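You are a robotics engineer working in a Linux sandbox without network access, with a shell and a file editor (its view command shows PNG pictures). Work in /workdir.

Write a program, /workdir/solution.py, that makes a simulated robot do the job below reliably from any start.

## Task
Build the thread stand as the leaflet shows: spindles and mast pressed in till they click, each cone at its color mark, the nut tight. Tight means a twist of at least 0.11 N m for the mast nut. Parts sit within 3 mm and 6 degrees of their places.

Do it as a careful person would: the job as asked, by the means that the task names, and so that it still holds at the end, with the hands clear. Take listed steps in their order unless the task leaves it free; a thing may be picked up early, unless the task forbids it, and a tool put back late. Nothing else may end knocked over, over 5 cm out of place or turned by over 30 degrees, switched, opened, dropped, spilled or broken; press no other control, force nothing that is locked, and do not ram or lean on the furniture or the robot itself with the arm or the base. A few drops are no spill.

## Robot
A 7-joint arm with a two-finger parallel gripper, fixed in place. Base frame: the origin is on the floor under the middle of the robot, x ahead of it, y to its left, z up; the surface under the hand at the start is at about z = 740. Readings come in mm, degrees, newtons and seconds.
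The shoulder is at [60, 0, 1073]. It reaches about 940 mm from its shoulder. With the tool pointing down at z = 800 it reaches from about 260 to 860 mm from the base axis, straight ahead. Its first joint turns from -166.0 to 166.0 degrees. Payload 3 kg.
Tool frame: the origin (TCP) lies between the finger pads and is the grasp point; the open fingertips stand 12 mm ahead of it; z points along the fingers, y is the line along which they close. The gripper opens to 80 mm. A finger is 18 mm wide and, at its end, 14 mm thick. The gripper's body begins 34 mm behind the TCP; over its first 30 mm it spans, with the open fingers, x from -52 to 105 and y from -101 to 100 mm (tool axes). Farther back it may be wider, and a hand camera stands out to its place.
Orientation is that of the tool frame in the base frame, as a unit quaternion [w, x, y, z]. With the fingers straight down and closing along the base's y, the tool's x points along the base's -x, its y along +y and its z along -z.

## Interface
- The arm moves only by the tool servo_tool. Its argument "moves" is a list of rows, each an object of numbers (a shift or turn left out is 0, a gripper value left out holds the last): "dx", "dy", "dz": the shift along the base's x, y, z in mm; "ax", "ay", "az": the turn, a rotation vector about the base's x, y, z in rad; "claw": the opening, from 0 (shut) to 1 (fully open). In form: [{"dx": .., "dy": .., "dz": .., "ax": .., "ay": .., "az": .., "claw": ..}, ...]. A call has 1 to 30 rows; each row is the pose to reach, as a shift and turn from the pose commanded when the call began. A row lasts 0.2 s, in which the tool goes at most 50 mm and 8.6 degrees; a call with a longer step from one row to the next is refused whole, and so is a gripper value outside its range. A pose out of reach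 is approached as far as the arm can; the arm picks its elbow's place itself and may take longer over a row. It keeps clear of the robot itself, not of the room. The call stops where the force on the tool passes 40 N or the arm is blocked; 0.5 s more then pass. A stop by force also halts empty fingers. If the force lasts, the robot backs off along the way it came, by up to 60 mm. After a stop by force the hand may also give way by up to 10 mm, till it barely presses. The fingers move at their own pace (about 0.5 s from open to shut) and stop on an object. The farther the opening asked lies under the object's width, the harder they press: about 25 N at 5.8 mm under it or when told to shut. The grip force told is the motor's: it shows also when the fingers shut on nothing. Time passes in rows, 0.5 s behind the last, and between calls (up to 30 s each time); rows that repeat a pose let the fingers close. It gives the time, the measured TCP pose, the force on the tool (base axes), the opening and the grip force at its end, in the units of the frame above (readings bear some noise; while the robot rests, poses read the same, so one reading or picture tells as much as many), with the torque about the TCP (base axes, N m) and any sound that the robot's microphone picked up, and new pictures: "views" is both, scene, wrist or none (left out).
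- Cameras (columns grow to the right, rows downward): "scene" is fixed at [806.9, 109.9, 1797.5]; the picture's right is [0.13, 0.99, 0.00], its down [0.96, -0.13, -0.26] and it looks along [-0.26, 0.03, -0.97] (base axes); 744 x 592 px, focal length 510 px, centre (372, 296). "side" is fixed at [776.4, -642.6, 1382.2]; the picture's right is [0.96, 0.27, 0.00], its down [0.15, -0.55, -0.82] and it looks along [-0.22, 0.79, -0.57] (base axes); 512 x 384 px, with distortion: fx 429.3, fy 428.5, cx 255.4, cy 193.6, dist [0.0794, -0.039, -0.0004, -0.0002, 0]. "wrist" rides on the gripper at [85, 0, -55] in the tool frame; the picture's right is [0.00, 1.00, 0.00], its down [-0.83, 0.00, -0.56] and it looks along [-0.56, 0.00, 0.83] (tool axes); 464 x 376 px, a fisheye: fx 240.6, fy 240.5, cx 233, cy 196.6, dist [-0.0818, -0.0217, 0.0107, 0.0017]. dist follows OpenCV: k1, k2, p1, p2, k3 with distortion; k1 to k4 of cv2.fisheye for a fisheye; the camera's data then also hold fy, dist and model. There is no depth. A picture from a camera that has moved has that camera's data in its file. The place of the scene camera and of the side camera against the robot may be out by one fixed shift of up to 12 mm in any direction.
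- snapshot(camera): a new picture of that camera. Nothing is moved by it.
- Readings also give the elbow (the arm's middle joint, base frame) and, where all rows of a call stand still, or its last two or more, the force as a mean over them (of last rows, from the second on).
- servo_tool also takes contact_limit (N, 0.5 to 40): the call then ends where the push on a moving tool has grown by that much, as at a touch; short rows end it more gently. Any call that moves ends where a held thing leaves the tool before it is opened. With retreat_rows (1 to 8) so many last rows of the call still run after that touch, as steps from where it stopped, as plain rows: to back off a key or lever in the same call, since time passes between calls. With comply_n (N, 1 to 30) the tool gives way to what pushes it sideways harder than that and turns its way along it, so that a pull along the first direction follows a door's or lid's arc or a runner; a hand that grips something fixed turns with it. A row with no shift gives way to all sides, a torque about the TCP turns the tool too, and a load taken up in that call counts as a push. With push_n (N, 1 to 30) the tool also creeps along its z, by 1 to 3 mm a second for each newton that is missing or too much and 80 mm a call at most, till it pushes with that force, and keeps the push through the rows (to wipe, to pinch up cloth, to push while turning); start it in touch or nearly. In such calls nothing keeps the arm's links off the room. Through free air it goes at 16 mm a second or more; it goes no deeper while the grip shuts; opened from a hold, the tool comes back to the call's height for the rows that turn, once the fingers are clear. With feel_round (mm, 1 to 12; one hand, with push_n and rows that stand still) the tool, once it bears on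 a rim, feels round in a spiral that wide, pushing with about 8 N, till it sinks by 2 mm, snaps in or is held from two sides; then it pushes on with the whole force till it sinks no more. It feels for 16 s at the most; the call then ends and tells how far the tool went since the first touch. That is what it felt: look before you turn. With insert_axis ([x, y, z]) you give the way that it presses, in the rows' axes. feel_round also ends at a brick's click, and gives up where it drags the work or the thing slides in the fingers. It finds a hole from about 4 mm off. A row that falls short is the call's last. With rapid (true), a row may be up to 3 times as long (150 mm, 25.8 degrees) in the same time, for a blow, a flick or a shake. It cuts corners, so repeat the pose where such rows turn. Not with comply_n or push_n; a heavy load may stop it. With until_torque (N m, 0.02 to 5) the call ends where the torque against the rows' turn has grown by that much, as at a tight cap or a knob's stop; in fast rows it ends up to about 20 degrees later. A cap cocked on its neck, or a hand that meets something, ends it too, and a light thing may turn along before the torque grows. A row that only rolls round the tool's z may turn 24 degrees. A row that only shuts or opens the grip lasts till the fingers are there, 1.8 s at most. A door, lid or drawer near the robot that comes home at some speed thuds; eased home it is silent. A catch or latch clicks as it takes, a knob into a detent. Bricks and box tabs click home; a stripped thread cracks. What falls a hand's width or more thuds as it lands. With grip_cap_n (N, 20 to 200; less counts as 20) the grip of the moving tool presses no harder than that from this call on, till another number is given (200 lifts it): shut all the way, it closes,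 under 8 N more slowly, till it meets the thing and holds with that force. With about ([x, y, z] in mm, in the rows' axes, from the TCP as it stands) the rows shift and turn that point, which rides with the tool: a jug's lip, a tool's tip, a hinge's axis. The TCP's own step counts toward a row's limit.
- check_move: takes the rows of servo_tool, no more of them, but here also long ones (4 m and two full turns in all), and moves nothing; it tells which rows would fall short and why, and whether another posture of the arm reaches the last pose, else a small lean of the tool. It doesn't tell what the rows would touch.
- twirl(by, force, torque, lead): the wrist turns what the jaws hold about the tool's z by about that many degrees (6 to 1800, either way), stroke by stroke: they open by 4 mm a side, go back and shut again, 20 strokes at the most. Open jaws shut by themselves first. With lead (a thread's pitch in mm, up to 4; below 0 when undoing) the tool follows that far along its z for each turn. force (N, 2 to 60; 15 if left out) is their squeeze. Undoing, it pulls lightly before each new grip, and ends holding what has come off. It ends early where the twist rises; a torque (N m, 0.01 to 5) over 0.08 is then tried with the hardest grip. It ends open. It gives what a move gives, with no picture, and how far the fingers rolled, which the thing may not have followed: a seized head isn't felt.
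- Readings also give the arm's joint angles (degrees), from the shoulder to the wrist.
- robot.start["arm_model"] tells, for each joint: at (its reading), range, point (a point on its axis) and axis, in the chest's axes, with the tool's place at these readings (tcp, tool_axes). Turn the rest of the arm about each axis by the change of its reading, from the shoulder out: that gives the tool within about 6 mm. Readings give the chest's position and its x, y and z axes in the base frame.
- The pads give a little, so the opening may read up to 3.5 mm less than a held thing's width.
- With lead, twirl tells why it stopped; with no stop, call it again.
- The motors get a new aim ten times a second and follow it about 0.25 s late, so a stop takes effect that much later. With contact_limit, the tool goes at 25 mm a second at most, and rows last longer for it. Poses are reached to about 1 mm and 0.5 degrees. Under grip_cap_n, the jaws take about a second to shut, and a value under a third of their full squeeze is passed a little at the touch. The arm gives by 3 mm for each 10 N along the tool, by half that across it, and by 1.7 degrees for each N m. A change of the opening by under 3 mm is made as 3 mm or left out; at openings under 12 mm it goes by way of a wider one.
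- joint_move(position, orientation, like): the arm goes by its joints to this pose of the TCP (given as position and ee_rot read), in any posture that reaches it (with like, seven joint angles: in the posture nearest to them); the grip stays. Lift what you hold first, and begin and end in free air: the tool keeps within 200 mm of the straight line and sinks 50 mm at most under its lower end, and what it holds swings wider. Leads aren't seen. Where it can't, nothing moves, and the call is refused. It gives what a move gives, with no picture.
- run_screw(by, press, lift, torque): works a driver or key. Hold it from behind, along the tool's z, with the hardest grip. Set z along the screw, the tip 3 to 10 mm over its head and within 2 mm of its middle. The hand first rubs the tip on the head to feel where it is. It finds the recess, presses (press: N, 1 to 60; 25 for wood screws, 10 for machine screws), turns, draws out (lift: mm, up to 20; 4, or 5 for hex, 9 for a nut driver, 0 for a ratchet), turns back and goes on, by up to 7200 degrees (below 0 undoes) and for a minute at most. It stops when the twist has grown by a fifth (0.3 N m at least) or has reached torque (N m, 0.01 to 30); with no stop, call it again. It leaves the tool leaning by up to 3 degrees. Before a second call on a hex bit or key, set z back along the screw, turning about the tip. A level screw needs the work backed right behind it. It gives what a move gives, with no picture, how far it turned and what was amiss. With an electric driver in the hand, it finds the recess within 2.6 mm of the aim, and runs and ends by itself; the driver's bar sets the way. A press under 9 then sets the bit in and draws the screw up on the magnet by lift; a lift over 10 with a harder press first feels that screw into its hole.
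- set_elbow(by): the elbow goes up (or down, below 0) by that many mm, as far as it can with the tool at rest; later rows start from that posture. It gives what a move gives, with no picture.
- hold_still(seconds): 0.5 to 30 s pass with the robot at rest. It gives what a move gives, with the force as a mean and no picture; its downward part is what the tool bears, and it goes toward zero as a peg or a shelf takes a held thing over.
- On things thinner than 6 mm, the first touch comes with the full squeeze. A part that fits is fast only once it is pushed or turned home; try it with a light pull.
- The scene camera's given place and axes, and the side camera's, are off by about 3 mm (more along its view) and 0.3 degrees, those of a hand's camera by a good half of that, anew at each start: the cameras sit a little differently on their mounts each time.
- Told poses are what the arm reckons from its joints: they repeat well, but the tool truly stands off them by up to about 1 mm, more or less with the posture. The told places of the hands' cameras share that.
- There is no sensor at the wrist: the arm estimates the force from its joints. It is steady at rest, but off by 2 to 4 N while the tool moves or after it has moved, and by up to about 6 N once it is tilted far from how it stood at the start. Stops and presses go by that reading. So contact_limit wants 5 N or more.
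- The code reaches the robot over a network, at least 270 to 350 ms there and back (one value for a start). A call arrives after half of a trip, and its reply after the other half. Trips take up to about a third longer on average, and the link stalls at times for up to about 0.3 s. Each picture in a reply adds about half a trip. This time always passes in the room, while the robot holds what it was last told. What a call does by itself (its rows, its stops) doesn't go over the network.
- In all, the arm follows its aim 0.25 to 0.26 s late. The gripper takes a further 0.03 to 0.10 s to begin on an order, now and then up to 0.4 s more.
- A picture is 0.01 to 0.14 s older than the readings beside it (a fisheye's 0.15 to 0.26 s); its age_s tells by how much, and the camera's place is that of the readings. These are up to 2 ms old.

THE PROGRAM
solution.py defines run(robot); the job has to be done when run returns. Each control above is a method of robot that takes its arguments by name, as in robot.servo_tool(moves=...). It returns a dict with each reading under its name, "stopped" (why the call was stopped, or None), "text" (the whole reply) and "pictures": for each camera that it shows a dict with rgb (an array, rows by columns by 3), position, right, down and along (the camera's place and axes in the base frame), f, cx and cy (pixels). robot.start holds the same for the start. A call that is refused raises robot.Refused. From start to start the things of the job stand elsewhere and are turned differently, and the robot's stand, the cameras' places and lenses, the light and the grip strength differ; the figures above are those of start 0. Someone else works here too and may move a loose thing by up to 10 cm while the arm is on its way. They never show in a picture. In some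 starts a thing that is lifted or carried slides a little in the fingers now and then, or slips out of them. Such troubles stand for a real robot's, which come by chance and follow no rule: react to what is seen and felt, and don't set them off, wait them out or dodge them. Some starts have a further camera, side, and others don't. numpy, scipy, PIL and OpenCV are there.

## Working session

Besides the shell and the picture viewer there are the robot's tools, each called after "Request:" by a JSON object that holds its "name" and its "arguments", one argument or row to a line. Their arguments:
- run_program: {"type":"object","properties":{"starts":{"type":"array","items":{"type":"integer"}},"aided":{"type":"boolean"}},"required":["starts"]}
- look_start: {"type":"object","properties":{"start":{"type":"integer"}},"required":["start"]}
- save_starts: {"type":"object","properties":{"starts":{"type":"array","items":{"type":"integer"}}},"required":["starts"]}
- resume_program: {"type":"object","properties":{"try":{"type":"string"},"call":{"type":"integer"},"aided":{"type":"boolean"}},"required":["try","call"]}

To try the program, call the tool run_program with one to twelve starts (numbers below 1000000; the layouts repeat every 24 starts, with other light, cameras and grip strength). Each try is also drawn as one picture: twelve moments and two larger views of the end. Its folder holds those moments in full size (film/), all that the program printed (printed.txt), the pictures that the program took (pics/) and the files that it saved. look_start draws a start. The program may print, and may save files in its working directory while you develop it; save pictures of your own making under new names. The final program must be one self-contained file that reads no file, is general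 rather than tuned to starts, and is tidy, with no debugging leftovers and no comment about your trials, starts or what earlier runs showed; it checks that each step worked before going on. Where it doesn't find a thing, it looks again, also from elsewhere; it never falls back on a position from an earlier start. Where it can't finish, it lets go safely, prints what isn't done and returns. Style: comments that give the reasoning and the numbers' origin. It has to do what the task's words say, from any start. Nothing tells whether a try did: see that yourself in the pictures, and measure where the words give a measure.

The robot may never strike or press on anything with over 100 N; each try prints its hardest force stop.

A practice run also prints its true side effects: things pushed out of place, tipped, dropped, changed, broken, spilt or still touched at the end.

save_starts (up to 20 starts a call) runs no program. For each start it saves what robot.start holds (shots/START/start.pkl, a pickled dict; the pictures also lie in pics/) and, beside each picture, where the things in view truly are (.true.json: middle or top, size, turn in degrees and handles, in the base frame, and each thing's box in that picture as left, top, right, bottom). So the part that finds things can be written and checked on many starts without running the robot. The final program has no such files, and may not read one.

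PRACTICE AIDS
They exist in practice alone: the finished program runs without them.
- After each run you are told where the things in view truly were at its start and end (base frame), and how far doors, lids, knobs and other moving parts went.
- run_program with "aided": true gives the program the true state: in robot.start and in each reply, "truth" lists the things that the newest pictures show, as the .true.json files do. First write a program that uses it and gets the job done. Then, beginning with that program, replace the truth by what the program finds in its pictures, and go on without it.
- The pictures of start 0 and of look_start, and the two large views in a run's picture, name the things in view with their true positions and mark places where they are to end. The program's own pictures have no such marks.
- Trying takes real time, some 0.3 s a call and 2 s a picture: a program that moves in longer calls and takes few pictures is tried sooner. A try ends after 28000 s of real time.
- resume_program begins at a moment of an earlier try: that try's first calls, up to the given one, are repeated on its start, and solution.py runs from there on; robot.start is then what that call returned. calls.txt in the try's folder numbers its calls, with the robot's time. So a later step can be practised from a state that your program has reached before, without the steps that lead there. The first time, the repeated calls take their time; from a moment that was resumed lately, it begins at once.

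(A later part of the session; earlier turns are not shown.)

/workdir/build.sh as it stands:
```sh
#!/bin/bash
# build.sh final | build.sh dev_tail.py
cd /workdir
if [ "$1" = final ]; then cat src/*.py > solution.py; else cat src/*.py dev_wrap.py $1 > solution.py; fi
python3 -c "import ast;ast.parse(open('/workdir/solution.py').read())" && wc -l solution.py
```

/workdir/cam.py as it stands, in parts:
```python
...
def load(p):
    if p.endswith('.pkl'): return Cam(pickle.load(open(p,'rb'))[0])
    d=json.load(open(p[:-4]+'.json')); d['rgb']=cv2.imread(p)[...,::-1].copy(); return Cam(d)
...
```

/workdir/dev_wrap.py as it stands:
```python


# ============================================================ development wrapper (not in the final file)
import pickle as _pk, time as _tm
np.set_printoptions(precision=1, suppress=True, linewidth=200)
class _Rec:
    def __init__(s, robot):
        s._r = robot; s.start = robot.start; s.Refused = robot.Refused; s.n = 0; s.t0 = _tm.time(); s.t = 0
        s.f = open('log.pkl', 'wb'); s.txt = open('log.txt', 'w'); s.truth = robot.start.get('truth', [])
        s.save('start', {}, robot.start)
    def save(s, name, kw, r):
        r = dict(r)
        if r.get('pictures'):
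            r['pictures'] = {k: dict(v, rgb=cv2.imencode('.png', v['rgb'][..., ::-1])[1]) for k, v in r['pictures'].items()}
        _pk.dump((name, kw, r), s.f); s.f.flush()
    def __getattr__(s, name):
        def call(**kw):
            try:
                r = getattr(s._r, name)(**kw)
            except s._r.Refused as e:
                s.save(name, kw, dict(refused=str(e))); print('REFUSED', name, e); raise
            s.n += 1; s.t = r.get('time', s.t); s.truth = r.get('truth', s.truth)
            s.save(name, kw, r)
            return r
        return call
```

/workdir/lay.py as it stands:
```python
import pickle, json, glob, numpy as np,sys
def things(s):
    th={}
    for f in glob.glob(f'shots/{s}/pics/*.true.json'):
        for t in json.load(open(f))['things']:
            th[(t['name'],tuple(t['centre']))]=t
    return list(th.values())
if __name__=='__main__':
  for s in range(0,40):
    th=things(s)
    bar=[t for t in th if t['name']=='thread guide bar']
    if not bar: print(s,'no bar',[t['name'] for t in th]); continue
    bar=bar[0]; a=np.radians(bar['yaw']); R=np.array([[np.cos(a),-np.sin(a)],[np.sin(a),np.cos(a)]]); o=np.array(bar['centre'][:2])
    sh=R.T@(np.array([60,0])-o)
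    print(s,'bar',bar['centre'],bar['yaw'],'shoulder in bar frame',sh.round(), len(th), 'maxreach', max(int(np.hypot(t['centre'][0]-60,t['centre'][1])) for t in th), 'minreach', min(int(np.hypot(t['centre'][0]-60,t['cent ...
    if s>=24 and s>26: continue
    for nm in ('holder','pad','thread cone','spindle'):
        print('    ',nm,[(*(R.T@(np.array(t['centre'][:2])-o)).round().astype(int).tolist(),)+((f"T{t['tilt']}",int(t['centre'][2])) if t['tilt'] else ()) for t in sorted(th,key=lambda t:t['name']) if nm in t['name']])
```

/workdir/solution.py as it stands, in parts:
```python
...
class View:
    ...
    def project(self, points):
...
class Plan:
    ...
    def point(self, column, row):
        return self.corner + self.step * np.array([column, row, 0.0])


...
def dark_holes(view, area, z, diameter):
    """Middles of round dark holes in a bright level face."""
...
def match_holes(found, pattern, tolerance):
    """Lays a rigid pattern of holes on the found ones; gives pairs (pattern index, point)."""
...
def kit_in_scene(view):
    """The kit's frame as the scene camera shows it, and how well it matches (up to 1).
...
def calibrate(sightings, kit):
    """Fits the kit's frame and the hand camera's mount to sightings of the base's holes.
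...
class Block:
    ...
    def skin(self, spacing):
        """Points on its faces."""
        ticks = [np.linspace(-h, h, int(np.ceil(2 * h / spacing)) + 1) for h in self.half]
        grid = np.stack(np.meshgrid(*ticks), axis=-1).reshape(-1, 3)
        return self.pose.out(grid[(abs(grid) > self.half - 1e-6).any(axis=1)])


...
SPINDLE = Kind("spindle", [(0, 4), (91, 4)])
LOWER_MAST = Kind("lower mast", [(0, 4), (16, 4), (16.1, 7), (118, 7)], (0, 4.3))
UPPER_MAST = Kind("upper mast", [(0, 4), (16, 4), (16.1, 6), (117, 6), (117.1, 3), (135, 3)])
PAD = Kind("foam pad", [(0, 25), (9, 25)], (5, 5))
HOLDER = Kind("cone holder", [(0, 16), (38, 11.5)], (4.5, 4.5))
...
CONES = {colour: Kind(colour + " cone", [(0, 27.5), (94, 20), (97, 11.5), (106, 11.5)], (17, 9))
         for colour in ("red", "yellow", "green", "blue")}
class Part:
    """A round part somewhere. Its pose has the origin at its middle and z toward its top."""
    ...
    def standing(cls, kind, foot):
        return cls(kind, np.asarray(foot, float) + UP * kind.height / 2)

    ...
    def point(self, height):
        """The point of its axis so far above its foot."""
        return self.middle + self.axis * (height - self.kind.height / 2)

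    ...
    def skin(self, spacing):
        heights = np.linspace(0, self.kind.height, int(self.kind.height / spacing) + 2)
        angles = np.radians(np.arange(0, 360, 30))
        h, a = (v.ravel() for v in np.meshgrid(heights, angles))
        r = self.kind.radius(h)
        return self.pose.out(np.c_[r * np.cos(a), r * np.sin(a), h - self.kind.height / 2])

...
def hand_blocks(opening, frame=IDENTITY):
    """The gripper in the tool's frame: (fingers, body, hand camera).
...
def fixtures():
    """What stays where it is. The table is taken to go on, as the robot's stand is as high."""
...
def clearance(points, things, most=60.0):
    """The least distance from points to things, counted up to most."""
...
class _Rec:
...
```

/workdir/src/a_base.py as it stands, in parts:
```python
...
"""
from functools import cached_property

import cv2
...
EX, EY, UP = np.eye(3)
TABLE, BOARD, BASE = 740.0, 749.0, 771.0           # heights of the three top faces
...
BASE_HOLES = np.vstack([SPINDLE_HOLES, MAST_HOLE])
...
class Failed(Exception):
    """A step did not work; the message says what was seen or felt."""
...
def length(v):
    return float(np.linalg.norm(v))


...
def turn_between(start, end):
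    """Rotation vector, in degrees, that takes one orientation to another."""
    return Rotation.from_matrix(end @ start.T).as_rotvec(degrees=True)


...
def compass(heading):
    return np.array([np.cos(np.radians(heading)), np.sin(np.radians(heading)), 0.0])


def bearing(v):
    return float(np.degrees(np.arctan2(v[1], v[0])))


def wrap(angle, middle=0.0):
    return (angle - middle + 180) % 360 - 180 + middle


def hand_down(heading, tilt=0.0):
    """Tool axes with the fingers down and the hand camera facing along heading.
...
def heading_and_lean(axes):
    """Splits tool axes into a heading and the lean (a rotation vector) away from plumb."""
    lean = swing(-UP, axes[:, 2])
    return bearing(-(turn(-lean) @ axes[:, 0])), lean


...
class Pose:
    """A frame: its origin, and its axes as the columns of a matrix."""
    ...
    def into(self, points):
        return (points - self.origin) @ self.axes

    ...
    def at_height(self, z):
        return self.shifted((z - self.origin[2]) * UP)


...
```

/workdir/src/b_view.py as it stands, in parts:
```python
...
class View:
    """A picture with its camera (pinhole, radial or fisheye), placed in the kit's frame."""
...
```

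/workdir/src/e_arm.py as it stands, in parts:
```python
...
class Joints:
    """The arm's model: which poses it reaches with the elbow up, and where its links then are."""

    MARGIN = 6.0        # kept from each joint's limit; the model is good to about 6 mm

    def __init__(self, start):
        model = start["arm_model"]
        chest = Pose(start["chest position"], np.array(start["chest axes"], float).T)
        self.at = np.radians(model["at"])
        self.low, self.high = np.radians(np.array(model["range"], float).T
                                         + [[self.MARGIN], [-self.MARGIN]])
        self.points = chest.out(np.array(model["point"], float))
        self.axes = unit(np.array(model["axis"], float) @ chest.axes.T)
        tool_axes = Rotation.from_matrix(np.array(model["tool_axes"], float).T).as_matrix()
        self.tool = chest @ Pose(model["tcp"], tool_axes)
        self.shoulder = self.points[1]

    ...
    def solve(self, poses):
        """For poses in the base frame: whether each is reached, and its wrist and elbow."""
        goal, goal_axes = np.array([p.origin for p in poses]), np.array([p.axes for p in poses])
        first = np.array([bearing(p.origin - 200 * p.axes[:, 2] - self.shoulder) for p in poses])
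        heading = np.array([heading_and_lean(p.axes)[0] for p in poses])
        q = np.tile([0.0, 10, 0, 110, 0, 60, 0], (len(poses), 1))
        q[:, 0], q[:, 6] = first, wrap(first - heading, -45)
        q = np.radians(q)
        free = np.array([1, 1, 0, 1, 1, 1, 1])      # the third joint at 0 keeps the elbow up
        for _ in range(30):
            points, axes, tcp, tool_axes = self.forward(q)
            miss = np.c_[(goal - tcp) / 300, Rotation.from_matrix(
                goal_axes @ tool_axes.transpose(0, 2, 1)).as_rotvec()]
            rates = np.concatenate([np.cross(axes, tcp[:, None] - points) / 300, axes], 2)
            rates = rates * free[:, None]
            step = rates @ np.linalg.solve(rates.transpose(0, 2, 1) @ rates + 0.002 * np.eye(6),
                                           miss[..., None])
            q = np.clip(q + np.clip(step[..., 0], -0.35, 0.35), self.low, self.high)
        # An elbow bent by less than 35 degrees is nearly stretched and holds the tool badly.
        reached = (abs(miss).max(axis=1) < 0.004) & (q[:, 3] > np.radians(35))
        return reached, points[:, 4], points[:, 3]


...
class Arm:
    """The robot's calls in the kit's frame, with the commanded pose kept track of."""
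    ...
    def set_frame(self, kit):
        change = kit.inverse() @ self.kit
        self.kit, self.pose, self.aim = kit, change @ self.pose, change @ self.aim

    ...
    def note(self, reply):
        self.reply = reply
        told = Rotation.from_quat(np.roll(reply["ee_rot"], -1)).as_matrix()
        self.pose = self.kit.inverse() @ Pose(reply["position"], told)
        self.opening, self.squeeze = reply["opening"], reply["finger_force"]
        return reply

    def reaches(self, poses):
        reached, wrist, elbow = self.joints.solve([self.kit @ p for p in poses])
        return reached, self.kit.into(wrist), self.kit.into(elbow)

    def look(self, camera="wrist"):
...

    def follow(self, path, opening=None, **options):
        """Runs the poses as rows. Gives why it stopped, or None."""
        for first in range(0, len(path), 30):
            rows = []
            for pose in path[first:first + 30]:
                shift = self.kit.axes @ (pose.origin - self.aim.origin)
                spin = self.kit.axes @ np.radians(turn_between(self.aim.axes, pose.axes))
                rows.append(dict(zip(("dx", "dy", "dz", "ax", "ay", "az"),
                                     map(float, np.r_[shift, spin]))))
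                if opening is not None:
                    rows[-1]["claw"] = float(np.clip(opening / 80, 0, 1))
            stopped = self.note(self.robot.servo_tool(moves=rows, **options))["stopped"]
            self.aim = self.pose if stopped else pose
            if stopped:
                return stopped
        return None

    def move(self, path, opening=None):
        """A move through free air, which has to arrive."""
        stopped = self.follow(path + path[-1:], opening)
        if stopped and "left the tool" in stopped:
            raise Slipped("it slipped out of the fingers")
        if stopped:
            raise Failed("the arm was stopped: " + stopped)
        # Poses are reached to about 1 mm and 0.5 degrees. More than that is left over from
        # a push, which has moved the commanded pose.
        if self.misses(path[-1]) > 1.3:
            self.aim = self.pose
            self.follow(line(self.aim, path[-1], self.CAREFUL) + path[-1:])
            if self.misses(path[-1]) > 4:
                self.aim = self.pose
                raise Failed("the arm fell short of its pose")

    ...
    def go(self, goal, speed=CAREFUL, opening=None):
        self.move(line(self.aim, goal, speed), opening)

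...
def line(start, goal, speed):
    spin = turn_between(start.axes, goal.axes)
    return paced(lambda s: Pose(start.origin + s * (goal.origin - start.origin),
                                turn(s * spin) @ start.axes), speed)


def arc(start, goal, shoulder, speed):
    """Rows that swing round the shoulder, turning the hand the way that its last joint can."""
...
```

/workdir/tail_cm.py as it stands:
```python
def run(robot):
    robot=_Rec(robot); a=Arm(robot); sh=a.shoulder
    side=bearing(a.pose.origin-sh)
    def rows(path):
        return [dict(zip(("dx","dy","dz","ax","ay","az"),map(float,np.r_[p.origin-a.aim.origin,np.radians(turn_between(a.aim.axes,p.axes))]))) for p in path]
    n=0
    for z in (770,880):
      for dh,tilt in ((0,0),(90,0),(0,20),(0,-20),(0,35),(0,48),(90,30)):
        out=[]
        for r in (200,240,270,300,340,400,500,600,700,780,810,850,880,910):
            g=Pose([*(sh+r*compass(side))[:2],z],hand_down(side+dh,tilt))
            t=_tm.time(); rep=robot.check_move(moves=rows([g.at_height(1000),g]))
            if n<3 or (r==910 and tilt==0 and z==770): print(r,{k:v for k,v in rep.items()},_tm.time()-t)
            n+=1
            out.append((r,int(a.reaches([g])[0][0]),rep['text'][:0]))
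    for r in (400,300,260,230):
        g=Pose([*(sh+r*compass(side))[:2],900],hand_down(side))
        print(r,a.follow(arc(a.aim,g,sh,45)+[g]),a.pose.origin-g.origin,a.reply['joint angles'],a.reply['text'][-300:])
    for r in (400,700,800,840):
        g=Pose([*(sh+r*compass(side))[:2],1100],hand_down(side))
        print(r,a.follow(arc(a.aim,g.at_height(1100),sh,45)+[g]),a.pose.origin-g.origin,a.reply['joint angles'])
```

```bash
cd /workdir && cat > rd.py <<'EOF'
import pickle, cv2, glob, numpy as np
def read(run):
    out=[]
    f=open(glob.glob(f'/workdir/runs/{run}*/log.pkl')[0] if not run.startswith('/') else run+'/log.pkl','rb')
    while True:
        try: out.append(pickle.load(f))
        except Exception: break
    return out
def decode(r):
    r=dict(r)
    if r.get('pictures'): r['pictures']={k:dict(v,rgb=cv2.imdecode(v['rgb'],1)[...,::-1].copy()) for k,v in r['pictures'].items()}
    return r
def src(): return ''.join(open(f).read() for f in sorted(glob.glob('/workdir/src/*.py')))
EOF
python3 - <<'EOF'
from rd import *
L=read('008'); print(L[0][2]['joint angles'])
cm=[r for n,k,r in L if n=='check_move']; i=0
print(cm[6]['text'])
for z in (770,880):
  for dh,tilt in ((0,0),(90,0),(0,20),(0,-20),(0,35),(0,48),(90,30)):
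    out=[]
    for r in (200,240,270,300,340,400,500,600,700,780,810,850,880,910):
        t=cm[i]['text']; i+=1
        out.append(f'{r}:'+('ok' if 'fall short' not in t else ('body' if 'body' in t else 'far' if 'stretched' in t else 'jnt')+t.split('row ')[1].split('(')[0].replace(' ','')))
    print(z,dh,tilt,' '.join(out))
print(set(c['text'][:400] for c in cm[:40]))
import glob
qs=[pickle.load(open(f'shots/{s}/start.pkl','rb'))['joint angles'] for s in range(40)]
print([q[2] for q in qs])
EOF
```

```text
[53.3, -14.8, 44.0, 127.3, 11.5, 64.0, 91.3]
every row is in reach
770 0 0 200:body1,2 240:body2 270:body2 300:ok 340:ok 400:ok 500:ok 600:ok 700:ok 780:ok 810:far1,2 850:far1,2 880:far1,2 910:far1,2
770 90 0 200:body1,2 240:body1,2 270:body1,2 300:body1,2 340:body1,2 400:body1,2 500:body1,2 600:body1,2 700:body1,2 780:body1,2 810:body1,2 850:body1,2 880:body1,2 910:body1,2
770 0 20 200:jnt1,2 240:jnt1,2 270:body1,2 300:body1,2 340:jnt2 400:ok 500:ok 600:ok 700:ok 780:ok 810:ok 850:ok 880:far1,2 910:far1,2
770 0 -20 200:body2 240:ok 270:ok 300:ok 340:ok 400:ok 500:ok 600:ok 700:ok 780:far1,2 810:far1,2 850:far1,2 880:far1,2 910:far1,2
770 0 35 200:body1,2 240:body1,2 270:body1,2 300:body1,2 340:body1,2 400:jnt2 500:jnt2 600:ok 700:ok 780:ok 810:ok 850:ok 880:ok 910:far2
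770 0 48 200:jnt1,2 240:body1,2 270:jnt1,2 300:body1,2 340:body2 400:jnt2 500:jnt2 600:ok 700:ok 780:ok 810:ok 850:ok 880:ok 910:far2
770 90 30 200:body1,2 240:body1,2 270:body1,2 300:body1,2 340:body1,2 400:body1,2 500:body1,2 600:body1,2 700:body1,2 780:body1,2 810:body1,2 850:body1,2 880:body1,2 910:body1,2
880 0 0 200:body1,2 240:body2 270:body2 300:ok 340:ok 400:ok 500:ok 600:ok 700:ok 780:ok 810:far1,2 850:far1,2 880:far1,2 910:far1,2
880 90 0 200:body1,2 240:body1,2 270:body1,2 300:body1,2 340:body1,2 400:body1,2 500:body1,2 600:body1,2 700:body1,2 780:body1,2 810:body1,2 850:body1,2 880:body1,2 910:body1,2
880 0 20 200:jnt1,2 240:jnt1,2 270:body1,2 300:body1,2 340:ok 400:ok 500:ok 600:ok 700:ok 780:ok 810:ok 850:ok 880:far1,2 910:far1,2
880 0 -20 200:ok 240:ok 270:ok 300:ok 340:ok 400:ok 500:ok 600:ok 700:ok 780:far1,2 810:far1,2 850:far1,2 880:far1,2 910:far1,2
880 0 35 200:body1,2 240:body1,2 270:body1,2 300:body1,2 340:body1,2 400:ok 500:ok 600:ok 700:ok 780:ok 810:ok 850:ok 880:ok 910:far2
880 0 48 200:jnt1,2 240:body1,2 270:jnt1,2 300:body1,2 340:body2 400:jnt2 500:jnt2 600:ok 700:ok 780:ok 810:ok 850:ok 880:ok 910:ok
880 90 30 200:body1,2 240:body1,2 270:body1,2 300:body1,2 340:body1,2 400:body1,2 500:body1,2 600:body1,2 700:body1,2 780:body1,2 810:body1,2 850:body1,2 880:body1,2 910:body1,2
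{'would fall short: row 1, 2 (row 1: the arm is stretched; short by 61.0 mm and 16.0 degrees; no clear posture reaches the last pose from here)', 'would fall short: row 1, 2 (row 1: the arm is stretched; short by 124.0 mm and 29.0 degrees; no clear posture reaches the last pose from here)', "would fall short: row 1, 2 (row 1: the arm would meet the robot's body; short by 17.0 mm and 6.0 degrees; no clear posture reaches the last pose from here; it does with the tool turned by [-15.0, -3.0, 0.0] degrees about the base axes)", "would fall short: row 1, 2 (row 1: the arm would meet the robot's body; short by 71.0 mm and 132.0 degrees; another posture of the arm reaches the last pose)", "would fall short: row 1, 2 (row 1: the arm would meet the robot's body; short by 112.0 mm and 133.0 degrees; another posture of the arm reaches the last pose)", "would fall short: row 1, 2 (row 1: the arm would meet the robot's body; short by 242.0 mm and 134.0 degrees; no clear posture reaches the last pose from here; it does with the tool turned by [-15.0, -3.0, 0.0] degrees about the base axes)", "would fall short: row 1, 2 (row 1: the arm would meet the robot's body; short by 26.0 mm and 10.0 degrees; another posture of the arm reaches the last pose)", "would fall short: row 1, 2 (row 1: the arm would meet the robot's body; short by 241.0 mm and 135.0 degrees; another posture of the arm reaches the last pose)", "would fall short: row 1, 2 (row 1: the arm would meet the robot's body; short by 343.0 mm and 135.0 degrees; no clear posture reaches the last pose from here)", "would fall short: row 1, 2 (row 1: the arm would meet the robot's body; short by 180.0 mm and 134.0 degrees; another posture of the arm reaches the last pose)", "would fall short: row 1, 2 (row 1: the arm would meet the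 robot's body; short by 264.0 mm and 135.0 degrees; no clear posture reaches the last pose from here; it does with the tool turned by [30.0, 5.0, 0.0] degrees about the base axes)", "would fall short: row 1, 2 (row 1: the arm would meet the robot's body; short by 167.0 mm and 134.0 degrees; another posture of the arm reaches the last pose)", "would fall short: row 1, 2 (row 1: the arm would meet the robot's body; short by 319.0 mm and 135.0 degrees; no clear posture reaches the last pose from here)", 'would fall short: row 1, 2 (row 1: the arm is stretched; short by 18.0 mm and 5.0 degrees; no clear posture reaches the last pose from here; it does with the tool turned by [30.0, 5.0, 0.0] degrees about the base axes)', "would fall short: row 1, 2 (row 1: the arm would meet the robot's body; short by 295.0 mm and 135.0 degrees; no clear posture reaches the last pose from here)", "would fall short: row 2 (row 2: the arm can't take that pose from this posture; short by 98.0 mm and 0.0 degrees; another posture of the arm reaches the last pose)", "would fall short: row 2 (row 2: the arm would meet the robot's body; short by 139.0 mm and 0.0 degrees; another posture of the arm reaches the last pose)", "would fall short: row 2 (row 2: the arm would meet the robot's body; short by 191.0 mm and 0.0 degrees; another posture of the arm reaches the last pose)", 'would fall short: row 1, 2 (row 1: the arm is stretched; short by 93.0 mm and 24.0 degrees; no clear posture reaches the last pose from here)', 'every row is in reach', "would fall short: row 1, 2 (row 1: the arm would meet the robot's body; short by 100.0 mm and 132.0 degrees; another posture of the arm reaches the last pose)", 'would fall short: row 1, 2 (row 1: joint 4 at its end (1 is at the shoulder); short by 44.0 mm and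 17.0 degrees; another posture of the arm reaches the last pose)', "would fall short: row 1, 2 (row 1: the arm would meet the robot's body; short by 7.0 mm and 3.0 degrees; another posture of the arm reaches the last pose)", "would fall short: row 1, 2 (row 1: the arm would meet the robot's body; short by 189.0 mm and 134.0 degrees; another posture of the arm reaches the last pose)", "would fall short: row 1, 2 (row 1: the arm would meet the robot's body; short by 138.0 mm and 133.0 degrees; another posture of the arm reaches the last pose)", 'would fall short: row 1, 2 (row 1: joint 2, 4 at its end (1 is at the shoulder); short by 70.0 mm and 23.0 degrees; no clear posture reaches the last pose from here; it does with the tool turned by [-30.0, -5.0, 0.0] degrees about the base axes)', "would fall short: row 1, 2 (row 1: the arm would meet the robot's body; short by 211.0 mm and 134.0 degrees; another posture of the arm reaches the last pose)"}
[0.0, 2.6, 0.1, 0.6, 2.4, -1.4, 0.4, 0.2, 0.0, 1.7, 1.0, 1.0, 0.3, 0.5, 0.1, -1.7, -22.2, 5.8, 0.3, 0.3, 47.1, 44.0, 3.9, -15.6, 0.0, 1.3, 16.6, 0.4, 0.4, 0.5, 2.0, 1.8, 0.6, -7.5, 4.9, 15.3, -13.7, 0.6, 1.7, -1.7]
```

```bash
cd /workdir && cat > t.py <<'EOF'
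from rd import *
exec(src())
np.set_printoptions(precision=2,suppress=True,linewidth=200)
S=set()
for s in range(40):
    d=pickle.load(open(f'shots/{s}/start.pkl','rb'))
    T=Pose(d['position'],Rotation.from_quat(np.roll(d['ee_rot'],-1)).as_matrix())
    w=d['pictures']['wrist']; v=View(w,T)
    print(s,v.pose.origin.round(),v.pose.axes[:,2].round(2),w['f'],w['cx'],w['cy'],w['rgb'].shape,w.get('model'),w['dist'],d['pictures']['scene']['f'],d['pictures']['scene'].get('model')) if s%3==0 else None
    S.add((tuple(v.pose.origin.round().tolist()),tuple(v.pose.axes[:,2].round(2).tolist()),w.get('model')))
print(S)
EOF
python3 t.py
```

```text
0 [ 85.   1. -55.] [-0.56 -0.    0.83] 240.6 233.0 196.6 (376, 464, 3) fisheye [-0.08 -0.02  0.01  0.  ] 510.5 None
3 [ 86.   1. -55.] [-0.56 -0.    0.83] 240.6 233.0 196.6 (376, 464, 3) fisheye [-0.08 -0.02  0.01  0.  ] 670.1 None
6 [ 86.   1. -55.] [-0.56  0.    0.83] 240.6 233.0 196.6 (376, 464, 3) fisheye [-0.08 -0.02  0.01  0.  ] 707.9 None
9 [ 86.   1. -55.] [-0.56  0.    0.83] 240.6 233.0 196.6 (376, 464, 3) fisheye [-0.08 -0.02  0.01  0.  ] 501.6 None
12 [ 86.   1. -55.] [-0.56  0.    0.83] 240.6 233.0 196.6 (376, 464, 3) fisheye [-0.08 -0.02  0.01  0.  ] 590.7 None
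15 [ 86.   1. -55.] [-0.56  0.    0.83] 240.6 233.0 196.6 (376, 464, 3) fisheye [-0.08 -0.02  0.01  0.  ] 705.5 None
18 [ 86.   1. -55.] [-0.56  0.    0.83] 240.6 233.0 196.6 (376, 464, 3) fisheye [-0.08 -0.02  0.01  0.  ] 666.3 None
21 [ 86.   1. -55.] [-0.56  0.    0.83] 240.6 233.0 196.6 (376, 464, 3) fisheye [-0.08 -0.02  0.01  0.  ] 645.9 None
24 [ 86.   1. -55.] [-0.56  0.    0.83] 240.6 233.0 196.6 (376, 464, 3) fisheye [-0.08 -0.02  0.01  0.  ] 702.7 None
27 [ 86.   1. -55.] [-0.56  0.    0.83] 240.6 233.0 196.6 (376, 464, 3) fisheye [-0.08 -0.02  0.01  0.  ] 731.3 None
30 [ 86.   1. -55.] [-0.56  0.    0.83] 240.6 233.0 196.6 (376, 464, 3) fisheye [-0.08 -0.02  0.01  0.  ] 813.3 None
33 [ 86.   1. -55.] [-0.56  0.    0.83] 240.6 233.0 196.6 (376, 464, 3) fisheye [-0.08 -0.02  0.01  0.  ] 657.4 None
36 [ 85.   1. -55.] [-0.56 -0.    0.83] 240.6 233.0 196.6 (376, 464, 3) fisheye [-0.08 -0.02  0.01  0.  ] 651.7 None
39 [ 86.   1. -55.] [-0.56  0.    0.83] 240.6 233.0 196.6 (376, 464, 3) fisheye [-0.08 -0.02  0.01  0.  ] 551.5 None
{((86.0, 1.0, -55.0), (-0.56, -0.0, 0.83), 'fisheye'), ((86.0, 1.0, -54.0), (-0.56, 0.0, 0.83), 'fisheye'), ((85.0, 1.0, -55.0), (-0.56, -0.0, 0.83), 'fisheye')}
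```

```bash
cd /workdir && python3 - <<'EOF'
s=open('src/e_arm.py').read()
s=s.replace('''    MARGIN = 6.0        # kept from each joint's limit; the model is good to about 6 mm
''','''    MARGINS = np.array([6, 6, 6, 2, 8, 6, 8])       # kept from the joints' limits
''')
s=s.replace('''        self.low, self.high = np.radians(np.array(model["range"], float).T
                                         + [[self.MARGIN], [-self.MARGIN]])
''','''        self.low, self.high = np.radians(np.array(model["range"], float).T
                                         + [self.MARGINS, -self.MARGINS])
''')
old=s[s.index("    def follow(self"):s.index("    def move(self")]
new='''    def rows(self, path):
        return [dict(zip(("dx", "dy", "dz", "ax", "ay", "az"), map(float, np.r_[
            self.kit.axes @ (pose.origin - self.aim.origin),
            self.kit.axes @ np.radians(turn_between(self.aim.axes, pose.axes))])))
            for pose in path]

    def could_follow(self, path):
        """Asks the robot, which knows its own body and present posture."""
        some = [path[i] for i in np.unique(np.linspace(0, len(path) - 1, 16).round().astype(int))]
        try:
            return "fall short" not in self.robot.check_move(moves=self.rows(some))["text"]
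        except self.robot.Refused:
            return False

    def follow(self, path, opening=None, **options):
        """Runs the poses as rows. Gives why it stopped, or None."""
        for first in range(0, len(path), 30):
            part = path[first:first + 30]
            rows = self.rows(part)
            if opening is not None:
                rows[0]["claw"] = float(np.clip(opening / 80, 0, 1))
            reply = self.note(self.robot.servo_tool(moves=rows, **options))
            stopped = reply["stopped"] or ("out of reach" if "out of reach" in reply["text"] else None)
            self.aim = self.pose if stopped else part[-1]
            if stopped:
                return stopped
        return None

'''
s=s.replace(old,new)
open('src/e_arm.py','w').write(s)
s=open('src/a_base.py').read()
s=s.replace("from functools import cached_property\n","import heapq\nfrom functools import cached_property, lru_cache\nfrom itertools import islice, product\n",1)
open('src/a_base.py','w').write(s)
EOF
cat > src/f_space.py <<'EOF'


# ---------------------------------------------------------------------------- room to move

CAMERA = np.array([85.0, 0.0, -55.0])       # the hand camera's place in the tool's frame


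@lru_cache(maxsize=None)
def hand_skin(opening):
    """Points on the fingers and on the rest of the hand, closer together than a rod is thick."""
    fingers, body, camera = hand_blocks(opening)
    rest = np.vstack([block.skin(7.5) for block in body + camera])
    return np.vstack([block.skin(5) for block in fingers]), rest[rest[:, 2] > -119]


class Space:
    """What stands where, and the moves that keep the hand and its load clear of it."""

    def __init__(self, arm):
        self.arm = arm
        fixed = fixtures()
        self.floors, self.fixed = fixed[:3], fixed[3:]
        self.things = []        # parts and the bar, loose or built in
        self.load = None        # what the hand holds, in the tool's frame

    def room(self, pose, opening, taken=None, floors=True):
        """The hand's clearance from what stands about; below 0 where it can't go.

        Only the fingers may come close to the floors (table, board, base) and to the thing
        that is to be taken.
        """
        fingers, rest = (pose.out(points) for points in hand_skin(round(opening)))
        wrist = pose.origin - np.outer(np.arange(125, 260, 25), pose.axes[:, 2])
        others = self.fixed + [thing for thing in self.things if thing is not taken]
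        near = self.floors + [taken] * (taken is not None)
        if floors and (clearance(fingers, near, 1) < 0.6 or clearance(rest, near, 3) < 2.5):
            return -1.0
        room = clearance(fingers, others, 30) - 1.5
        if room > 0:
            room = clearance(rest, others, room + 3) - 3
        return min(room, clearance(wrist, others + self.floors, 90) - 52)

    def ranked(self, options, opening, taken=None):
        """Yields the options (cost, pose, ...) that the arm can take, best first.

        The pose has to be in reach from above, too. Less than 20 mm of room adds to the cost.
        """
        options, waiting = sorted(options, key=lambda option: option[0]), []
        for first in range(0, len(options), 40):
            some = options[first:first + 40]
            poses = [option[1].at_height(max(z, option[1].origin[2]))
                     for option in some for z in (0, 870, 980)]
            reached, wrists, _ = self.arm.reaches(poses)
            for i, option in enumerate(some):
                while waiting and waiting[0][0] <= option[0]:
                    yield heapq.heappop(waiting)[2]
                if not reached[3 * i:3 * i + 3].all():
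                    continue
                room = min(self.room(option[1], opening, taken),
                           clearance(wrists[3 * i][None], self.floors + self.fixed, 120) - 80)
                if room > 0:
                    crowding = 6 * max(0.0, 1 - room / 20) ** 2
                    heapq.heappush(waiting, (option[0] + crowding, first + i, option))
        while waiting:
            yield heapq.heappop(waiting)[2]

    def best(self, options, opening, taken=None):
        """The best option that the robot confirms it can get to from here, or None."""
        for option in islice(self.ranked(options, opening, taken), 10):
            path = self.route(option[1], opening)
            if path and self.arm.could_follow(path):
                return option
        return None

    def turning_cost(self, pose):
        """A small cost for turning the hand far, or near to the end of its last joint."""
        heading, lean = heading_and_lean(pose.axes)
        twist = wrap(heading - bearing(pose.origin - self.arm.shoulder), 45)
        now = wrap(heading_and_lean(self.arm.aim.axes)[0]
                   - bearing(self.arm.aim.origin - self.arm.shoulder), 45)
        return abs(twist - now) / 200 + (abs(twist - 45) / 130) ** 4

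    def route(self, goal, opening):
        """Rows that go up, swing across at the least safe height and come down at the goal."""
        start, shoulder = self.arm.aim, self.arm.shoulder
        load = self.load.skin(8) if self.load is not None else None
        z = max(start.origin[2], goal.origin[2])
        if length((goal.origin - start.origin)[:2]) > 130:
            # Loose things may have been moved since they were seen; the tallest is a cone.
            points = np.vstack([*hand_skin(round(opening)), *[load] * (load is not None)])
            hanging = max(-(points @ pose.axes[2]).min() for pose in (start, goal))
            z = max(z, BOARD + CONES["red"].height + 20 + hanging)
        for z in np.arange(z, 1200, 20):
            high_start, high_goal = start.at_height(z), goal.at_height(z)
            if all(self.room(pose, opening, floors=False) > 12
                   and (load is None or clearance(pose.out(load), self.fixed + self.things, 16) > 15)
                   for pose in [high_start] + arc(high_start, high_goal, shoulder, 22)):
                speed = Arm.FAST if load is None else 0.8 * Arm.FAST
                legs = [line(start, high_start, speed), arc(high_start, high_goal, shoulder, speed),
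                        line(high_goal, goal, 0.7 * speed)]
                return [pose for leg in legs for pose in leg]
        return None

    def travel(self, goal, opening=None):
        path = self.route(goal, max(self.arm.opening, opening or 0))
        if path is None:
            raise Failed("no clear way for the hand")
        self.arm.move(path, opening)

    def view_of(self, target, distance, heading, slant=10.0):
        """Takes a picture of the target from as near to this way as the arm can.

        The slant is that of the line of sight, from straight down toward the heading.
        """
        options = []
        for turned, tilt, more, farther in product(
                (0, 20, -20, 45, -45, 90, -90, 135, -135, 180), (0, 20, -20, 40), (0, 15, 30),
                (0, 50, 110)):
            # The camera sees from just behind the tool's z to 55 degrees ahead of it.
            if -4 <= slant + more - tilt <= 46:
                axes, angle = hand_down(heading + turned, tilt), np.radians(slant + more)
                eye = target + (distance + farther) * (
                    np.cos(angle) * UP - np.sin(angle) * compass(heading + turned))
                options.append((abs(turned) / 30 + abs(tilt) / 12 + more / 15 + farther / 40,
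                                Pose(eye - axes @ CAMERA, axes)))
        option = self.best(options, 80 if self.load is None else self.arm.opening)
        if option is None:
            raise Failed("no place to look from")
        self.travel(option[1])
        return self.arm.look()
EOF
cat > src/g_job.py <<'EOF'


# ---------------------------------------------------------------------------- the job

class Job:
    def __init__(self, robot):
        self.robot = robot
        self.arm = Arm(robot)
        self.space = Space(self.arm)

    def find_kit(self):
        """Sets the kit's frame: roughly from the scene camera, then from the base's holes."""
        arm = self.arm
        scene = self.robot.start["pictures"]["scene"]
        for aside in (50, -50, None):
            kit, quality = kit_in_scene(View(scene))
            if quality > 0.4:
                arm.set_frame(kit)
                if self.calibrate_on_base():
                    return
            if aside is not None:
                # The arm may have hidden the board: swing it away, high up, and look again.
                side = bearing(arm.aim.origin - arm.shoulder) + aside
                arm.go(arm.aim.at_height(1120), Arm.FAST)
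                goal = Pose(arm.shoulder + 420 * compass(side), hand_down(side)).at_height(1120)
                arm.move(arc(arm.aim, goal, arm.shoulder, Arm.FAST))
                scene = arm.look("scene").picture
        raise Failed("the stand's base is not to be seen")

    def calibrate_on_base(self):
        """Looks at the base's five holes from several sides. False if they aren't there."""
        arm, sightings = self.arm, []
        middle = BASE_HOLES.mean(axis=0)
        for distance, heading, slant in ((270, 90, 15), (190, 160, 20), (170, 90, 35),
                                         (170, 90, 5), (190, 20, 20), (200, -60, 15)):
            view = self.space.view_of(middle, distance, heading, slant)
            found = dark_holes(view, (-190, 190, -190, -30), BASE, 8.5)
            pairs = match_holes(found, BASE_HOLES, 3.0)
            if len(pairs) >= (4 if sightings else 5):
                sightings.append((view.picture, [i for i, _ in pairs],
                                  view.project(np.array([point for _, point in pairs]))))
                kit, mount, error = calibrate(sightings, arm.kit)
                if len(sightings) == 1:
                    # With the elbow at its highest the arm stands as its model expects.
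                    arm.note(self.robot.set_elbow(by=150))
                arm.set_frame(kit)
                arm.mount = mount
            elif not sightings and distance < 200:
                return False
        return len(sightings) >= 3 and error < 1.0
EOF
cat > tail_data.py <<'EOF'
def true_parts(robot, arm):
    out=[]
    for t in robot.truth:
        n=t['name']; k={'foam pad':PAD,'cone holder':HOLDER,'spindle':SPINDLE}.get(n) or (CONES[n.split()[0]] if 'thread cone' in n else None)
        if k: out.append((Part(k,arm.kit.into(np.array(t['centre'],float))),t))
    return out
def run(robot):
    robot=_Rec(robot); j=Job(robot); a=j.arm; sp=j.space
    tp0=robot.truth
    def tag(name,v): _pk.dump(('tag',dict(name=name,kit=(a.kit.origin,a.kit.axes),mount=a.mount,tool=(a.pose.origin,a.pose.axes),opening=a.opening),{}),robot.f)
    j.find_kit(); print('kit',a.kit.origin,bearing(a.kit.axes[:,0]).__round__(2),np.round(a.mount,2).tolist(),robot.t,a.reply['joint angles'])
    robot.truth=tp0; tp=true_parts(robot,a)
    sp.things=[p for p,t in tp if p.kind is not SPINDLE]+[Part.standing(SPINDLE,[x,-10,749]) for x in (-385,-345,-305,-265)]+[Part.standing(LOWER_MAST,[-225,-10,749]),Part.standing(UPPER_MAST,[-185,-10,749])]
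    tag('marks',sp.view_of(np.array([0,-161,760.]),200,90,45))
    for x,y in ((330,-40),(330,-220),(110,-260),(-110,-260),(-330,-230),(-330,-10)):
        tag('survey',sp.view_of(np.array([x,y,760.]),260,90,12))
    tag('scene',a.look('scene'))
    print('survey done',robot.t)
    for x in (-345,-225):
        tag('rod',sp.view_of(np.array([x,-10,830.]),150,90,30)); tag('rod',sp.view_of(np.array([x,-10,830.]),150,30,30))
    tag('bar',sp.view_of(np.array([0,0,769.]),170,90,15))
    tp.sort(key=lambda pt:pt[0].middle[0])
    odd=[pt for pt in tp if pt[0].kind in (PAD,HOLDER) and (pt[1]['tilt'] or pt[0].middle[1]<-290)]
    pick=odd+[next(pt for pt in tp if pt[0].kind is k and not pt[1]['tilt']) for k in (PAD,HOLDER)]+[pt for pt in tp if pt[0].kind is CONES['blue']]
    pick.sort(key=lambda pt:pt[0].middle[0])
    for p,t in pick:
        h=90 if p.kind is HOLDER else bearing(p.middle-a.shoulder)
        try:
            tag('close '+p.kind.name,sp.view_of(p.point(p.kind.height),120,h,3))
            tag('close '+p.kind.name,sp.view_of(p.point(p.kind.height),140,h,40))
        except Failed as e: print(p.kind.name,p.middle,e)
    print('end',robot.t,round(_tm.time()-robot.t0))
EOF
./build.sh tail_data.py
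cat > fake.py <<'EOF'
"""A stand-in robot without physics or pictures, to catch plain errors before a real run."""
from rd import *
from scipy.spatial.transform import Rotation
class Fake:
    class Refused(Exception): pass
    def __init__(s,n):
        s.start=pickle.load(open(f'shots/{n}/start.pkl','rb')); s.p=np.array(s.start['position'],float); s.R=Rotation.from_quat(np.roll(s.start['ee_rot'],-1)); s.t=0; s.op=80
    def rep(s,**k): return dict(position=s.p.tolist(),ee_rot=np.roll(s.R.as_quat(),1).tolist(),opening=s.op,finger_force=0,stopped=None,text='',time=s.t,**{'joint angles':[]},**k)
    def servo_tool(s,moves,**k):
        assert 1<=len(moves)<=30
        lp,lR=np.zeros(3),Rotation.identity()
        for m in moves:
            d=np.array([m.get(a,0) for a in ('dx','dy','dz')]); R=Rotation.from_rotvec([m.get(a,0) for a in ('ax','ay','az')])
            assert np.linalg.norm(d-lp)<=50,np.linalg.norm(d-lp); assert np.degrees((R*lR.inv()).magnitude())<=8.6,np.degrees((R*lR.inv()).magnitude())
            lp,lR=d,R; s.op=m.get('claw',s.op/80)*80
        s.p=s.p+lp; s.R=lR*s.R; s.t+=.2*len(moves)+.9; return s.rep()
    def check_move(s,moves): s.t+=.35; return dict(text='every row is in reach')
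    def set_elbow(s,by): return s.rep()
    def snapshot(s,camera): s.t+=.5; return dict(pictures={camera:s.start['pictures'][camera]})
EOF
cat > t.py <<'EOF'
from fake import *
from lay import things
import os,time
os.makedirs('/tmp/w',exist_ok=True)
exec(open('solution.py').read())
def fk(self):
    kit,q=kit_in_scene(View(self.robot.start['pictures']['scene'])); self.arm.set_frame(kit)
    for distance, heading, slant in ((270, 90, 15), (190, 160, 20), (170, 90, 35),(170, 90, 5), (190, 20, 20), (200, -60, 15)):
        self.space.view_of(BASE_HOLES.mean(axis=0),distance,heading,slant)
Job.find_kit=fk
for n in (0,1,2,15,21):
    f=Fake(n); f.start['truth']=things(n); os.chdir('/tmp/w'); t=time.time(); run(f); os.chdir('/workdir'); print(n,'cpu',time.time()-t)
# hole finder on old pictures
import pickle
for i in range(11):
    v=View(pickle.load(open(f'runs/004_start0/cal{i}.pkl','rb'))[0]); fo=dark_holes(v,(-190,190,-190,-30),BASE,8.5); pr=match_holes(fo,BASE_HOLES,3.0); print(len(fo),len(pr),end='; ')
EOF
python3 t.py
```

```text
908 solution.py
kit [670.4 268.4   0. ] -45.0 [0.0, 0.0, 0.0, 0.0, 0.0, 0.0] 25.200000000000003 []
survey done 53.85000000000002
end 113.89999999999995 5
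0 cpu 4.6271281242370605
kit [390. 575.   0.] 0.0 [0.0, 0.0, 0.0, 0.0, 0.0, 0.0] 26.8 []
survey done 56.050000000000026
end 127.89999999999993 4
1 cpu 4.420207738876343
kit [598.4 418.4   0. ] -45.0 [0.0, 0.0, 0.0, 0.0, 0.0, 0.0] 30.3 []
survey done 60.950000000000024
end 120.8999999999999 4
2 cpu 4.144760608673096
kit [ 575. -276.    0.] -90.0 [0.0, 0.0, 0.0, 0.0, 0.0, 0.0] 25.000000000000004 []
survey done 54.25000000000002
end 117.69999999999999 4
15 cpu 4.288168668746948
kit [330. 731.   0.] 0.0 [0.0, 0.0, 0.0, 0.0, 0.0, 0.0] 26.400000000000002 []
survey done 54.85000000000003
end 120.19999999999996 5
21 cpu 4.809166193008423
6 5; 6 5; 6 5; 6 5; 6 5; 5 5; 5 5; 7 5; 5 4; 5 4; 6 5; 
```

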